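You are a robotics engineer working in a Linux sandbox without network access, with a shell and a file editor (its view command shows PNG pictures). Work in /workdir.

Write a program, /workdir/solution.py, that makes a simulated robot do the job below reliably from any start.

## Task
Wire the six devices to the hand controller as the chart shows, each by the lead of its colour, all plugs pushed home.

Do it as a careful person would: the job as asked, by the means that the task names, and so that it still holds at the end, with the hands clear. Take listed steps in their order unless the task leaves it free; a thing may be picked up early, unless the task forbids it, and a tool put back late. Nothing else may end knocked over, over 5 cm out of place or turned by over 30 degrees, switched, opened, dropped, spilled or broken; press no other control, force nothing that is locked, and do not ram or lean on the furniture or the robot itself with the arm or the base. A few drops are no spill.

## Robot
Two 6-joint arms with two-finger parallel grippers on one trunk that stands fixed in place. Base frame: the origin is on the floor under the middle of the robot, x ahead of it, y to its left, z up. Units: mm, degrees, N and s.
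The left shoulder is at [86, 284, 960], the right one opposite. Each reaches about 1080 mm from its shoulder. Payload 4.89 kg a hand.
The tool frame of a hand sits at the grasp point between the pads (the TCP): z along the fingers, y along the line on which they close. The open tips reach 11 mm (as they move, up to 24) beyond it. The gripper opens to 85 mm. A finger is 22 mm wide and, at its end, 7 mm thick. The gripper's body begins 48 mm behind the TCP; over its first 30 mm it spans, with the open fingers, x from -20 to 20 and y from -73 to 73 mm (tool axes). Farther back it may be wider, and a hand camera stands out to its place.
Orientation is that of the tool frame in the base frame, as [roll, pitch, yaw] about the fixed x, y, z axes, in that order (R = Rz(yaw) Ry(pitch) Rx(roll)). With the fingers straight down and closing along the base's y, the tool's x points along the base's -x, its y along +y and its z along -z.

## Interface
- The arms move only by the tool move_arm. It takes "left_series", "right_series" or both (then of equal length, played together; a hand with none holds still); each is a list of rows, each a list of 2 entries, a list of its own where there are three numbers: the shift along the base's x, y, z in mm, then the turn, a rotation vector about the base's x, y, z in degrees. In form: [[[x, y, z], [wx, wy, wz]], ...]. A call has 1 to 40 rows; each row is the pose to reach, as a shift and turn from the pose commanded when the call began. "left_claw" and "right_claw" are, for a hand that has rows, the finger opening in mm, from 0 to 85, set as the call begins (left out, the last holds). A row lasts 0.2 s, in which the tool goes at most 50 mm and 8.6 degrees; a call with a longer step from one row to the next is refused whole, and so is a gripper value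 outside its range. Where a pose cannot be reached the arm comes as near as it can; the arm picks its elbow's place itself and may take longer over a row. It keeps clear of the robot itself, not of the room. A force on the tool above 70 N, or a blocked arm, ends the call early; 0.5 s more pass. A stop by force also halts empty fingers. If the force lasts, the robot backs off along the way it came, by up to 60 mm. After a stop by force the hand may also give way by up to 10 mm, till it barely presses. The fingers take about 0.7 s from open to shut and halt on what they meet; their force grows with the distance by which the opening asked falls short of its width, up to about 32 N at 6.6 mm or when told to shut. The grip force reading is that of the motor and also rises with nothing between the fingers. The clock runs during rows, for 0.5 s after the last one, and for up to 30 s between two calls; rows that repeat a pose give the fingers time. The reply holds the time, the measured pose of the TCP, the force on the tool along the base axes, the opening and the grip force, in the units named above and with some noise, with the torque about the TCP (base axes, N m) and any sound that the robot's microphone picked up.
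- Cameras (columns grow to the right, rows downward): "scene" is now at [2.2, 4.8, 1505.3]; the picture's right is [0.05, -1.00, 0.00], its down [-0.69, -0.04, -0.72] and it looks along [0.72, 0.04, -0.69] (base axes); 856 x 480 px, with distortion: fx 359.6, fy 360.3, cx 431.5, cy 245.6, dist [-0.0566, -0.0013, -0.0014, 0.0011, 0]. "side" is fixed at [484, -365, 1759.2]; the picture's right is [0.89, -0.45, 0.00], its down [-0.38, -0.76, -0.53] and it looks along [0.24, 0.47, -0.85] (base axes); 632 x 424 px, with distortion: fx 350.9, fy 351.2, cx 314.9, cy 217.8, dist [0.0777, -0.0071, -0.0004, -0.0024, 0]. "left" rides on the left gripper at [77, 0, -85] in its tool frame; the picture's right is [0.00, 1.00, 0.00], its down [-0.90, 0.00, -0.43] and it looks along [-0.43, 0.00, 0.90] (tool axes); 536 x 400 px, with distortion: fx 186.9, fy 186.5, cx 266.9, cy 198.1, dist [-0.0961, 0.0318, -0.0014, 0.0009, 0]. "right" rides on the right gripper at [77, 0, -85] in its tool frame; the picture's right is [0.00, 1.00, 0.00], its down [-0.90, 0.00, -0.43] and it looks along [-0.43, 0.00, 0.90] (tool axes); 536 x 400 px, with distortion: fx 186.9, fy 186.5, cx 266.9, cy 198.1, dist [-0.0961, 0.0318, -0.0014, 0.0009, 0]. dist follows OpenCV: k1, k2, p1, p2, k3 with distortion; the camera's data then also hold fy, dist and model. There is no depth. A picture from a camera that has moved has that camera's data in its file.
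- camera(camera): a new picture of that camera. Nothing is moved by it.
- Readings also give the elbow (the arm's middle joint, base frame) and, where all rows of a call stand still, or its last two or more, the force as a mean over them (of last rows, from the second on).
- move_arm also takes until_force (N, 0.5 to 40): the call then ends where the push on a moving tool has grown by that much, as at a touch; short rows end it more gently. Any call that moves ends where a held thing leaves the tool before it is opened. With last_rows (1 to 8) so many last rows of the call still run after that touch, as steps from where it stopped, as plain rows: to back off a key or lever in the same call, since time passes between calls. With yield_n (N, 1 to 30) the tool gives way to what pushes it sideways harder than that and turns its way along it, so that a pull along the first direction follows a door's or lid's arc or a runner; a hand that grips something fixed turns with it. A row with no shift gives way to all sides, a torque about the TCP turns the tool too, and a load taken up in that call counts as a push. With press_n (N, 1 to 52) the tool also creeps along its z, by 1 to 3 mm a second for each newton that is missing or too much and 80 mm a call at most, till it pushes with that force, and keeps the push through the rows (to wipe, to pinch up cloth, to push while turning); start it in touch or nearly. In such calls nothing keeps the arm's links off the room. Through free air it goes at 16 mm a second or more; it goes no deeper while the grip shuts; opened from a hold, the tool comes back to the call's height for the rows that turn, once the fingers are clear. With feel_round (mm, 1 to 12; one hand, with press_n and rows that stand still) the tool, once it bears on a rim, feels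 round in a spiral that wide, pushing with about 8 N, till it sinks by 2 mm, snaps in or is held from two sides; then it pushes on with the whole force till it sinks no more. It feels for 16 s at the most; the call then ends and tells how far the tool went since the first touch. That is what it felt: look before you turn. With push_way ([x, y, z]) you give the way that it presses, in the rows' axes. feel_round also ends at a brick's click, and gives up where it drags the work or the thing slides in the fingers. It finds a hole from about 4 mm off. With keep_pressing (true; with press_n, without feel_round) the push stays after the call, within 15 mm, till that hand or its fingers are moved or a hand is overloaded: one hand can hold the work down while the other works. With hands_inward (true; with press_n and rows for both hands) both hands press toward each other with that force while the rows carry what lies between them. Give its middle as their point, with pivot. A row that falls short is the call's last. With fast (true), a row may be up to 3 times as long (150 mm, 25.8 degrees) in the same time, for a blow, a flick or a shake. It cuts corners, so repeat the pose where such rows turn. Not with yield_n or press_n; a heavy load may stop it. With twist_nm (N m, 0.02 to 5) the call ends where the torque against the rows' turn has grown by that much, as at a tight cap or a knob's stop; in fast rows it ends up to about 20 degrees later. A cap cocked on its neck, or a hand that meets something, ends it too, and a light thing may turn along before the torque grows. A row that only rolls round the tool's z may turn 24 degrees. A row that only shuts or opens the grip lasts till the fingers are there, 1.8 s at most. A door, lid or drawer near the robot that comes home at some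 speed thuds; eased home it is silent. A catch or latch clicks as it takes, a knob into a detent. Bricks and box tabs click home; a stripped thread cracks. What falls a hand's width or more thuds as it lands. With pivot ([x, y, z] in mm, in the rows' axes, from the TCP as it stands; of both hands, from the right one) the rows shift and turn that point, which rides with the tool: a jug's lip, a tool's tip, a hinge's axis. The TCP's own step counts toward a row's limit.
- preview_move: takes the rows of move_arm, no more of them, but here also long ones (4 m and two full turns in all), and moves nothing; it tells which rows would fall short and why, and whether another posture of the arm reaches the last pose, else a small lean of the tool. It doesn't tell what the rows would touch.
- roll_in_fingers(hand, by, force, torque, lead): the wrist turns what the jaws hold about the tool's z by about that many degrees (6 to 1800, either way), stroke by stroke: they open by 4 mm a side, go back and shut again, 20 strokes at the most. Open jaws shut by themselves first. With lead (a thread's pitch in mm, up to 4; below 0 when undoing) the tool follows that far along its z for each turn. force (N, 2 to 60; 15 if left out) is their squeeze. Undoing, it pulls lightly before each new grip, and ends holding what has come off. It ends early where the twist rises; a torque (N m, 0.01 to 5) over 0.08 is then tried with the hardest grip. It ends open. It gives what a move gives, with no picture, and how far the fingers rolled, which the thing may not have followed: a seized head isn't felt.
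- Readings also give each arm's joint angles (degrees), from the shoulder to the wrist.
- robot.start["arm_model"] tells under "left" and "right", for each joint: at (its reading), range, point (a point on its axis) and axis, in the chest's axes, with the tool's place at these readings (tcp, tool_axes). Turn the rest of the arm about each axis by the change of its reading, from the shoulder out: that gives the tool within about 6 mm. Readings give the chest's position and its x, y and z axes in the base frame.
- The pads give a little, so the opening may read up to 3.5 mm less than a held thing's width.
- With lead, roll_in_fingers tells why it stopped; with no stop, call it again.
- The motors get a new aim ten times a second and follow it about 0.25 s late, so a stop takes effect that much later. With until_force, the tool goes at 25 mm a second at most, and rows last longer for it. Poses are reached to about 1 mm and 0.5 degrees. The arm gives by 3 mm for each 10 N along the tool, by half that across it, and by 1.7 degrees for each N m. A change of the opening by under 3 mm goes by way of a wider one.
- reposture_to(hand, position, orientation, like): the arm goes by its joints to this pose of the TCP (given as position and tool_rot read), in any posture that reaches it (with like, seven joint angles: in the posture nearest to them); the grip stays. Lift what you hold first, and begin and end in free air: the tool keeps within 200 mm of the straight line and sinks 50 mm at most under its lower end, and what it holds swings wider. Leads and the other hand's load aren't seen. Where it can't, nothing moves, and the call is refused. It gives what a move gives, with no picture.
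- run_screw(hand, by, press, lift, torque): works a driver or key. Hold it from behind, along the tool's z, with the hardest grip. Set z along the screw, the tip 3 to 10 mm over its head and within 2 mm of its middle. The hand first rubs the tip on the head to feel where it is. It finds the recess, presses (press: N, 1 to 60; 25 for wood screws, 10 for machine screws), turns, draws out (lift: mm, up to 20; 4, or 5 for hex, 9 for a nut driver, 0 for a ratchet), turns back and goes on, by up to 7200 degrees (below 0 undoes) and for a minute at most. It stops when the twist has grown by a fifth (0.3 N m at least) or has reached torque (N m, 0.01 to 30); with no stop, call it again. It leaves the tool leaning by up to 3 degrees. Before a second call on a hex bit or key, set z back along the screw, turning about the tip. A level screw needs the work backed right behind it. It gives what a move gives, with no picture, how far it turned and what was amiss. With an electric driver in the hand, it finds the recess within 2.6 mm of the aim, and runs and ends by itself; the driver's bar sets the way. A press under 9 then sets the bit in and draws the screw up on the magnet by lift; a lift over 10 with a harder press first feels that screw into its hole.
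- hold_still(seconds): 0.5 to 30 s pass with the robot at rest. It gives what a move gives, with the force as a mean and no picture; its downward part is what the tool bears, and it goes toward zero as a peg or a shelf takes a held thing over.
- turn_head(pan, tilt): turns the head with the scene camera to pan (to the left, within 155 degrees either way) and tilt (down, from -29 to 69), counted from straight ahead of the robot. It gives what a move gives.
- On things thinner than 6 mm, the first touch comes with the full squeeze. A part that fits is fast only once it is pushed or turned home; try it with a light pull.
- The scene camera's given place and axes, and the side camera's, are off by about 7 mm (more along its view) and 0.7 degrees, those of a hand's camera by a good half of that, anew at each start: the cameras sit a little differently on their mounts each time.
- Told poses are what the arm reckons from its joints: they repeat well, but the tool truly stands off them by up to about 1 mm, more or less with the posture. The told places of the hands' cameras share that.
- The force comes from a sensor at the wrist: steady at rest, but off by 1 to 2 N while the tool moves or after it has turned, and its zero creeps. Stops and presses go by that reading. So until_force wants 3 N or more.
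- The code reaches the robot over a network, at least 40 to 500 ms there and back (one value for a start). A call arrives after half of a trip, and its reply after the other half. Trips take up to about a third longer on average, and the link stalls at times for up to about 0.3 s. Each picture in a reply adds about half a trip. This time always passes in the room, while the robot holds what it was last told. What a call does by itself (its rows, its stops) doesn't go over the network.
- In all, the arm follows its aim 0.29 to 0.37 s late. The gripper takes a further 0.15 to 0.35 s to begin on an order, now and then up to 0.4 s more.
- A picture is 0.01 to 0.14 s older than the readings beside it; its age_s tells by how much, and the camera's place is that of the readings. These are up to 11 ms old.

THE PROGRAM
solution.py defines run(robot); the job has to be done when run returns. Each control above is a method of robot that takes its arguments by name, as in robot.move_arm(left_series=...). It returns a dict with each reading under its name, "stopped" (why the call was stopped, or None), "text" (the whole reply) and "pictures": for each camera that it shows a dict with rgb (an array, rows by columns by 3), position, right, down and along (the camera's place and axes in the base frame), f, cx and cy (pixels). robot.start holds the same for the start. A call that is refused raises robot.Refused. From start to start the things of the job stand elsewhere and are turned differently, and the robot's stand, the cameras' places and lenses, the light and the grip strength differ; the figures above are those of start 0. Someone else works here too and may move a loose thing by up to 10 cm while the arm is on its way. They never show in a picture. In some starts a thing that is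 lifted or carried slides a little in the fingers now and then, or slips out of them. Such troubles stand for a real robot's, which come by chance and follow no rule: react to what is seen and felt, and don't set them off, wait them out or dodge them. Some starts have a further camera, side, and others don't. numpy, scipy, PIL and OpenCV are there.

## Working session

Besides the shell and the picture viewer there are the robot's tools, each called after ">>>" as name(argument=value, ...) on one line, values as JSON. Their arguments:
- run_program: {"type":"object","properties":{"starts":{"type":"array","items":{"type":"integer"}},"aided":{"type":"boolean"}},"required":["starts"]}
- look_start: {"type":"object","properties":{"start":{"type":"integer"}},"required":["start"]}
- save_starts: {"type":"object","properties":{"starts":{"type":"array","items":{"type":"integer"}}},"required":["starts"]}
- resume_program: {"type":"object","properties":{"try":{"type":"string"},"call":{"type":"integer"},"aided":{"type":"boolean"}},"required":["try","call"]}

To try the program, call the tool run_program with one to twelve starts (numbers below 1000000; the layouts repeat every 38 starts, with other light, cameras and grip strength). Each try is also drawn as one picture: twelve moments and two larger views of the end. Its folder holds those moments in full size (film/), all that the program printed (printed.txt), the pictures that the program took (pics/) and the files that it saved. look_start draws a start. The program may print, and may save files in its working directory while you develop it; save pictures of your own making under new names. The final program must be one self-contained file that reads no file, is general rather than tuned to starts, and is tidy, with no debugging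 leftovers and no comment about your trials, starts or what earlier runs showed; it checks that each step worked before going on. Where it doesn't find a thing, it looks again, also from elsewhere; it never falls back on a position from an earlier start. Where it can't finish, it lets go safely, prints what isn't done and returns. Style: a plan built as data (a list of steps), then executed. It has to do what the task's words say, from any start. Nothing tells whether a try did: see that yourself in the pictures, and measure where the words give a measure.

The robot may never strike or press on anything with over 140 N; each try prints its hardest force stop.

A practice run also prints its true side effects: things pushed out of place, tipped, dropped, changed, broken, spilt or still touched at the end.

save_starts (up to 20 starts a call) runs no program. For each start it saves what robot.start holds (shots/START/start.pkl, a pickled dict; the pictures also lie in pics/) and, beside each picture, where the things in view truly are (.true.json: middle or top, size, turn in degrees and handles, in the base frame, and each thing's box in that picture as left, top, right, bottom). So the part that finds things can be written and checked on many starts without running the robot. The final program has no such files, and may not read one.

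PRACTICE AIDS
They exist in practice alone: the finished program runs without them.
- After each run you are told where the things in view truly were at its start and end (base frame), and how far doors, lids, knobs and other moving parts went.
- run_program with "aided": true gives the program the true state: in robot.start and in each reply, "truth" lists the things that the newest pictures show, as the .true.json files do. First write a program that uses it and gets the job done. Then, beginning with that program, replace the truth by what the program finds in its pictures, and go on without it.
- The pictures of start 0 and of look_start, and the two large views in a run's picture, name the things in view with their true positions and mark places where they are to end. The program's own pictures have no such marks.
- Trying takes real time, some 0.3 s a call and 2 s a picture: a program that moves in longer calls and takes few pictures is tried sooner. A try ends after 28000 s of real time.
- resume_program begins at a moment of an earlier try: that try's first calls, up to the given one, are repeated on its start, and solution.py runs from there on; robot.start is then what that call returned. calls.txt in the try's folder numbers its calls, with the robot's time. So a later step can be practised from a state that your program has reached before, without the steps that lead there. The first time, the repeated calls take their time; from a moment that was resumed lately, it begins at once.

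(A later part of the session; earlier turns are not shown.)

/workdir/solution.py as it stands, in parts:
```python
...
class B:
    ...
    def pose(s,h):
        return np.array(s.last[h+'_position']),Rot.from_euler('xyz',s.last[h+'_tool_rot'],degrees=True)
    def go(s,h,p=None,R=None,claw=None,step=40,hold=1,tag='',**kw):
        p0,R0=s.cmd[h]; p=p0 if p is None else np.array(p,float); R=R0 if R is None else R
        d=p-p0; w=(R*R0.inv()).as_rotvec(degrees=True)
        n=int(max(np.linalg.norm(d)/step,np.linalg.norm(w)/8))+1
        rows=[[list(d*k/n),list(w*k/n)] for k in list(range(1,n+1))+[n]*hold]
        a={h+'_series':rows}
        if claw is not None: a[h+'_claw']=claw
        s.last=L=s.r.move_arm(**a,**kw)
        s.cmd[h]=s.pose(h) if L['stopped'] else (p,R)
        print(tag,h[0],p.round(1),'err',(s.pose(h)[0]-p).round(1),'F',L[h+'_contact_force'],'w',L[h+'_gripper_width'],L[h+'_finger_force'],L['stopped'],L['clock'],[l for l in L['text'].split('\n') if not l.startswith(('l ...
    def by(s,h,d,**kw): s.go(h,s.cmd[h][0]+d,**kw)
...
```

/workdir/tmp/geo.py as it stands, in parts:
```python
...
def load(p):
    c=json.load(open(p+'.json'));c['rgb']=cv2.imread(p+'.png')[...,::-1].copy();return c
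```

```bash
mkdir -p /workdir/src; cd /workdir; cat > src/a_model.py <<'E'
"""Wire six devices to the hand controller, each by the lead of its colour.

Lengths are in mm, angles in degrees, forces in N. All planning is done in the rig's frame:
origin on the table under the middle of the controller's front, x into the sockets, y to the
left, z up.
"""
import itertools
from dataclasses import dataclass, replace

import cv2
import numpy as np
from scipy.optimize import least_squares, minimize
from scipy.spatial.transform import Rotation

# ---------------------------------------------------------------- the job and its parts

# The wiring chart: lead colour -> (controller port, device).
CHART = {
    "yellow": ("LIGHT", "RING LIGHT"),
    "blue": ("FORCE", "FORCE SENSOR"),
    "white": ("PALM", "PALM CAMERA"),
    "black": ("WRIST", "WRIST CAMERA"),
    "green": ("TOUCH", "TOUCH READER"),
    "red": ("POWER", "POWER SUPPLY"),
}

# Middles of the labelled sockets' mouths.
SOCKETS = {name: np.array(place, float) for name, place in {
    "FORCE": (0, 115, 32), "WRIST": (0, 69, 32), "LIGHT": (0, 23, 32),
    "POWER": (0, -23, 32), "PALM": (0, -69, 32), "TOUCH": (0, -115, 32),
    "RING LIGHT": (64, 190, 85), "FORCE SENSOR": (64, 114, 85), "PALM CAMERA": (64, 38, 85),
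    "WRIST CAMERA": (64, -38, 85), "TOUCH READER": (64, -114, 85), "POWER SUPPLY": (64, -190, 85),
}.items()}
COLOUR_OF = {socket: colour for colour, pair in CHART.items() for socket in pair}


@dataclass(frozen=True)
class Shape:
    """A plug's body (width, height), its metal tip's length and the hole that it goes into."""
    width: float
    height: float
    tip: float
    hole: tuple


SHAPES = {
    "yellow": Shape(12, 12, 14, (4.3, 4.3)), "green": Shape(12, 12, 14, (4.3, 4.3)),
    "white": Shape(17, 11, 9, (13, 5.5)), "black": Shape(17, 11, 9, (13, 5.5)),
    "blue": Shape(16, 14, 13, (13, 9)), "red": Shape(13, 13, 11, (6.3, 6.3)),
}
BODY, RELIEF = 30.0, 10.0       # lengths of a plug's body and of the sleeve behind it
CABLE = 350.0                   # usable length of cable between two plugs
TABLE_HEIGHT = 740.0            # nominal; refined from the sockets' heights

# The rig as boxes (x range, y range, z range).
BOARD = ((-4, 182), (-231, 231), (0, 12))
CONTROLLER = ((0, 57), (-143, 143), (12, 56))
STEP = ((58, 182), (-231, 231), (0, 61))
DEVICES = ((64, 150), (-224, 224), (61, 130))
DEVICE_TOPS = ((72, 140), (-60, 218), (130, 148))
RIG = (BOARD, CONTROLLER, STEP, DEVICES, DEVICE_TOPS)

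X, Y, Z = np.eye(3)
SIDE = {"left": 1, "right": -1}


class Setback(Exception):
    """A step did not go as planned; the message says how."""


def turn(yaw=0.0, pitch=0.0):
    """Rotation that lifts the x axis by pitch and then swings it by yaw."""
    a, b = np.radians([yaw, pitch])
    ca, sa, cb, sb = np.cos(a), np.sin(a), np.cos(b), np.sin(b)
    return np.array([[ca * cb, -sa, -ca * sb], [sa * cb, ca, -sa * sb], [sb, 0, cb]])


def wrap(angle):
    return (angle + 180.0) % 360.0 - 180.0


def corners(box):
    return np.array(list(itertools.product(*box)), float)


def box_distance(points, box):
    low, high = np.array(box, float).T
    return np.linalg.norm(np.maximum(np.maximum(low - points, points - high), 0), axis=-1)


def rig_distance(points):
    return np.min([box_distance(points, box) for box in RIG], axis=0)


@dataclass(frozen=True)
class Frame:
    """Where the rig's frame stands in the robot's base frame."""
    origin: np.ndarray
    yaw: float

    @property
    def axes(self):
        return turn(self.yaw)

    def to_base(self, points):
        return np.asarray(points, float) @ self.axes.T + self.origin

    def from_base(self, points):
        return (np.asarray(points, float) - self.origin) @ self.axes

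    def shifted(self, x, y, yaw, z=0.0):
        return Frame(self.origin + (x, y, z), self.yaw + yaw)

E
cat > src/b_view.py <<'E'

# ---------------------------------------------------------------- pictures

class View:
    """A picture with its camera placed in the rig's frame.

    mount is the camera's error on its mount: a shift and a rotation vector in its own axes.
    """

    def __init__(self, picture, frame, mount=(0,) * 6):
        self.picture = picture
        self.rgb = np.asarray(picture["rgb"])
        axes = np.array([picture["right"], picture["down"], picture["along"]], float).T
        self.eye = frame.from_base(np.asarray(picture["position"]) + axes @ mount[:3])
        self.axes = frame.axes.T @ axes @ Rotation.from_rotvec(mount[3:], degrees=True).as_matrix()
        self.focal = np.array([picture["f"], picture.get("fy", picture["f"])], float)
        self.centre = np.array([picture["cx"], picture["cy"]], float)
        self.dist = np.array(picture.get("dist", (0,) * 5), float)

    def project(self, points):
        local = (np.asarray(points, float) - self.eye) @ self.axes
        depth = np.maximum(local[..., 2], 1e-3)
        x, y = np.clip(local[..., 0] / depth, -2.2, 2.2), np.clip(local[..., 1] / depth, -2.2, 2.2)
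        k1, k2, p1, p2, k3 = self.dist
        r = x * x + y * y
        gain = 1 + r * (k1 + r * (k2 + r * k3))
        bent = np.stack([x * gain + 2 * p1 * x * y + p2 * (r + 2 * x * x),
                         y * gain + p1 * (r + 2 * y * y) + 2 * p2 * x * y], axis=-1)
        return bent * self.focal + self.centre

    def sample(self, image, points):
        """The image's values at a grid of points in space; zero outside the picture."""
        pixels = self.project(points).astype(np.float32)
        return cv2.remap(image, pixels[..., 0], pixels[..., 1], cv2.INTER_LINEAR)

    def outline(self, points):
        """Mask (0 to 1) of the convex body with these corners."""
        mask = np.zeros(self.rgb.shape[:2], np.uint8)
        hull = cv2.convexHull(np.round(self.project(points) * 16).astype(np.int32))
        cv2.fillConvexPoly(mask, hull, 255, cv2.LINE_AA, 4)
        return mask.astype(np.float32) / 255


def grid(xs, ys, zs):
    """Points of a plane: one of the three coordinates is a single number."""
    return np.squeeze(np.stack(np.meshgrid(xs, ys, zs, indexing="ij"), axis=-1)).astype(float)


def ramp(values, low, high):
    return np.clip((values - low) / (high - low), 0, 1).astype(np.float32)


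def search(cost, start, steps, rounds=300):
    """Downhill search for the least cost from start, with first steps of these sizes."""
    start = np.asarray(start, float)
    options = dict(initial_simplex=np.vstack([start, start + np.diag(steps)]),
                   xatol=0.03, fatol=1e-3, maxfev=rounds)
    return minimize(cost, start, method="Nelder-Mead", options=options)


# ---------------------------------------------------------------- finding the rig

def blueness(view, table):
    """How surely each pixel is the controller's blue, given points that show bare table."""
    rgb = view.rgb.astype(np.float32) + 3
    seen = view.sample(rgb, table).reshape(-1, 3)
    relative = np.log(rgb / np.median(seen[seen.min(axis=1) > 0], axis=0))
    return ramp(relative[..., 2] - relative[..., 0], 0.15, 0.40)


def fit_controller(picture, frame, blue, free=1.0):
    """Shift the frame until the controller's outline covers the blue; also the share covered."""
    def cost(shift):
        return -(View(picture, frame.shifted(*shift)).outline(corners(CONTROLLER)) * (blue - 0.4) * free).sum()

    frame = frame.shifted(*search(cost, (0, 0, 0), (12, 12, 2)).x)
    mask = View(picture, frame).outline(corners(CONTROLLER)) * free
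    return frame, (mask * blue).sum() / max(mask.sum(), 1)


def spot_rig(picture):
    """The rig's rough frame from a wide picture of the table, or None."""
    table = Frame(np.array([0, 0, TABLE_HEIGHT]), 0.0)
    view = View(picture, table)
    blue = blueness(view, grid(np.arange(650, 1000, 10), np.arange(-400, 400, 10), 0))
    plane = grid(np.arange(550, 1150, 4), np.arange(-550, 550, 4), 40)
    flat = view.sample(blue, plane)
    score = cv2.boxFilter(flat, -1, (70, 20)) - cv2.boxFilter(flat, -1, (100, 40))
    x, y, _ = plane[np.unravel_index(score.argmax(), score.shape)]
    frame, covered = fit_controller(picture, table.shifted(x - 30, y, 0), blue)
    return frame if covered > 0.6 else None


def find_hole(view, socket, reach):
    """Where a socket's hole shows on its face within reach of its place, or None."""
    step = 0.25
    width, height = SHAPES[COLOUR_OF[socket]].hole
    half = np.array([width, height]) / 2 + 3
    ys, zs = (np.arange(-h, h + step / 2, step) for h in half)
    if width == height:
        inside = np.hypot(ys[:, None], zs) <= width / 2
    else:
        inside = (abs(ys[:, None]) <= width / 2) & (abs(zs) <= height / 2)
    pixel = np.linalg.norm(view.eye - SOCKETS[socket]) / view.focal[0]
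    pattern = cv2.GaussianBlur(1 - inside.astype(np.float32), (0, 0), 0.6 * pixel / step)
    ys, zs = (np.arange(-h - reach, h + reach + step / 2, step) for h in half)
    face = view.sample(view.rgb.astype(np.float32).mean(axis=2), SOCKETS[socket] + grid(0, ys, zs))
    match = cv2.matchTemplate(face, pattern, cv2.TM_CCOEFF_NORMED)
    i, j = np.unravel_index(match.argmax(), match.shape)
    if match[i, j] < 0.85 or not (0 < i < match.shape[0] - 1 and 0 < j < match.shape[1] - 1):
        return None
    return SOCKETS[socket] + (0, ys[i] + half[0], zs[j] + half[1])


def adjust(pictures, frame, mount, reach):
    """Fit the rig's frame and a hand camera's mount to the holes that its pictures show."""
    sightings = []
    for picture in pictures:
        view = View(picture, frame, mount)
        holes = {name: find_hole(view, name, reach) for name in SOCKETS}
        names = [name for name in holes if holes[name] is not None]
        if names:
            sightings.append((picture, np.array([SOCKETS[name] for name in names]),
                              view.project([holes[name] for name in names])))
    count = sum(len(places) for _, places, _ in sightings)
    if count < 3 * len(pictures):
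        raise Setback("too few sockets are seen")

    def misfit(v):
        errors = [(View(picture, frame.shifted(*v[:4]), v[4:]).project(places) - pixels).ravel()
                  for picture, places, pixels in sightings]
        height = frame.origin[2] + v[3] - TABLE_HEIGHT
        return np.concatenate(errors + [v[4:7] / 12, v[7:] / 1.5, [height / 3]])

    fit = least_squares(misfit, np.r_[np.zeros(4), mount], loss="soft_l1", f_scale=0.4)
    return frame.shifted(*fit.x[:4]), fit.x[4:], float(np.median(abs(fit.fun))), count

E
cat > src/d_arm.py <<'E'

# ---------------------------------------------------------------- the arms

FINGER_REACH = 23.5             # from the TCP to the tips of nearly shut fingers
FINGERS_DOWN = np.diag([-1.0, 1.0, -1.0])


@dataclass(frozen=True)
class Pose:
    """A hand's pose: the point between its fingertips, its heading and its forward lean."""
    tip: np.ndarray
    yaw: float = 0.0
    lean: float = 0.0

    @property
    def axes(self):
        return turn(self.yaw, self.lean) @ FINGERS_DOWN

    @property
    def tcp(self):
        return self.tip - FINGER_REACH * self.axes[:, 2]

    def moved(self, shift):
        return replace(self, tip=self.tip + shift)

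    def toward(self, other, share):
        return Pose(self.tip + share * (other.tip - self.tip), self.yaw + share * (other.yaw - self.yaw),
                    self.lean + share * (other.lean - self.lean))


def pose(x, y, z, yaw=0.0, lean=0.0):
    return Pose(np.array([x, y, z], float), yaw, lean)


class Arm:
    """One arm, moved through poses in the rig's frame."""

    def __init__(self, robot, name, frame):
        self.robot, self.name, self.frame = robot, name, frame
        self.side = SIDE[name]
        self.reply = robot.start
        self.mount = np.zeros(6)
        self.shoulder = np.add(robot.start["arm_model"][name]["point"][0], robot.start["chest position"])
        self.commanded = self.measured()

    def measured(self):
        """The TCP's place and the tool's axes in the base frame."""
        rot = Rotation.from_euler("xyz", self.reply[self.name + "_tool_rot"], degrees=True)
        return np.array(self.reply[self.name + "_position"], float), rot.as_matrix()

    def as_pose(self, place, axes):
        axes = self.frame.axes.T @ axes
        yaw = np.degrees(np.arctan2(-axes[0, 1], axes[1, 1]))
        lean = np.degrees(np.arctan2(-axes[2, 0], -axes[2, 2]))
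        return Pose(self.frame.from_base(place) + FINGER_REACH * axes[:, 2], yaw, lean)

    @property
    def aim(self):
        return self.as_pose(*self.commanded)

    @property
    def pose(self):
        return self.as_pose(*self.measured())

    @property
    def force(self):
        return self.frame.axes.T @ self.reply[self.name + "_contact_force"]

    @property
    def opening(self):
        return self.reply[self.name + "_gripper_width"]

    def spare_reach(self, target):
        """How much farther the arm could stretch at this pose (negative: out of reach)."""
        axes = self.frame.axes @ target.axes
        wrist = self.frame.to_base(target.tcp) - 242 * axes[:, 2] - self.shoulder
        swing = np.arctan2(wrist[1], wrist[0]) + self.side * np.arcsin(min(134 / np.hypot(*wrist[:2]), 1))
        ahead, across = turn(np.degrees(swing)).T[:2]
        link = np.cross(axes[:, 2], across)
        end = wrist - 100 * link / np.linalg.norm(link)
        return 817 - np.hypot(end @ ahead, end[2])

    def go(self, *targets, claw=None, step=40.0, settle=1, **options):
        """Move through the targets in straight lines; returns why it was stopped, if it was."""
        path, last = [], self.aim
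        for target in targets:
            swing = abs(target.yaw - last.yaw) + abs(target.lean - last.lean)
            count = int(max(np.linalg.norm(target.tip - last.tip) / step, swing / 7.0)) + 1
            path += [last.toward(target, k / count) for k in range(1, count + 1)]
            last = target
        path += [last] * settle
        if claw is not None:
            options[self.name + "_claw"] = float(claw)
        for first in range(0, len(path), 24):
            place, axes = self.commanded
            aims = [(self.frame.to_base(p.tcp), self.frame.axes @ p.axes) for p in path[first:first + 24]]
            rows = [[(p - place).tolist(), Rotation.from_matrix(r @ axes.T).as_rotvec(degrees=True).tolist()]
                    for p, r in aims]
            self.reply = self.robot.move_arm(**{self.name + "_series": rows}, **options)
            if self.reply["stopped"]:
                self.commanded = self.measured()
                return self.reply["stopped"]
            self.commanded = aims[-1]
        return None

    def picture(self):
        return self.robot.camera(camera=self.name)["pictures"][self.name]

    def look(self):
        return View(self.picture(), self.frame, self.mount)

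E
cat > src/z_exp.py <<'E'
def run(robot):
    base = Frame(np.zeros(3), 0.0)
    arms = {h: Arm(robot, h, base) for h in SIDE}
    for a in arms.values():
        a.go(pose(520, 380*a.side, 1110))
    frame = spot_rig(robot.camera(camera="scene")["pictures"]["scene"])
    print("coarse", frame)
    for a in arms.values():
        a.frame = frame; home = a.aim; s = a.side
        a.go(pose(-30, 40*s, 170, 0, 35), settle=2)
        pic = a.picture(); v = View(pic, frame)
        free = np.zeros(v.rgb.shape[:2], np.float32); free[:222] = 1
        f, cov = fit_controller(pic, frame, blueness(v, grid(np.arange(-150,-20,5), np.arange(-200,200,5), 0)), free)
        print("ctrl", f, cov)
        a.frame = f
        pics = []
        for p in [(-10, 0, 125, 0, 35), (-25, -40*s, 80, 0, 25), (-25, 70*s, 80, 0, 25), (-30, 70*s, 95, -40*s, 35), (-30, 10*s, 95, 35*s, 35), (-40, 30*s, 70, 0, 45), (-30, 30*s, 130, 0, 15)]:
            t = pose(*p); r = a.go(t, settle=2); pics.append(a.picture())
            print(p, round(a.spare_reach(t)), r, (a.pose.tip-t.tip).round(1))
        for reach in (8, 3, 2):
            f, a.mount, err, n = adjust(pics, f, a.mount, reach)
            print("adjust", a.name, f.origin.round(2), round(f.yaw,2), a.mount.round(2), round(err,3), n)
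        a.frame = frame = f
        print("CAL", a.name, [*f.origin, f.yaw, *a.mount])
        for p in [(-60, 230*s, 200, 0, 0), (-50, 420*s, 200, 0, 0), (130, 400*s, 200, 0, 15)]:
            t = pose(*p); r = a.go(t, settle=2); a.picture()
            print(p, round(a.spare_reach(t)), r, (a.pose.tip-t.tip).round(1))
        a.go(home)
E
cat src/a_model.py src/b_view.py src/d_arm.py src/z_exp.py > solution.py; python3 -c "
import solution as S, pickle
R=pickle.load(open('tmp/rigs.pkl','rb'))
for s in range(38):
    f=S.spot_rig(pickle.load(open(f'shots/{s}/start.pkl','rb'))['pictures']['scene'])
    print(s,None if f is None else (f.origin[:2]-R[s][:2]).round(),end='; ')
"
```

```text
0 [ 2. -1.]; 1 [0. 0.]; 2 [1. 0.]; 3 [ 0. -0.]; 4 [ 1. -0.]; 5 [ 0. -1.]; 6 [ 2. -2.]; 7 [-0.  1.]; 8 [ 0. -1.]; 9 [ 2. -2.]; 10 [1. 1.]; 11 [-0.  1.]; 12 [-1. -0.]; 13 [-2. -1.]; 14 [ 0. -0.]; 15 [1. 0.]; 16 [-1. -1.]; 17 [-2.  0.]; 18 [ 1. -0.]; 19 [1. 1.]; 20 [ 2. -1.]; 21 [ 1. -0.]; 22 [ 1. -0.]; 23 [ 1. -2.]; 24 [3. 0.]; 25 [-0.  1.]; 26 [0. 1.]; 27 [1. 1.]; 28 [ 4. -1.]; 29 [ 2. -1.]; 30 [-0.  0.]; 31 [1. 0.]; 32 [ 1. -0.]; 33 [-4. -0.]; 34 [1. 0.]; 35 [1. 0.]; 36 [2. 3.]; 37 [ 0. -0.]; 
```

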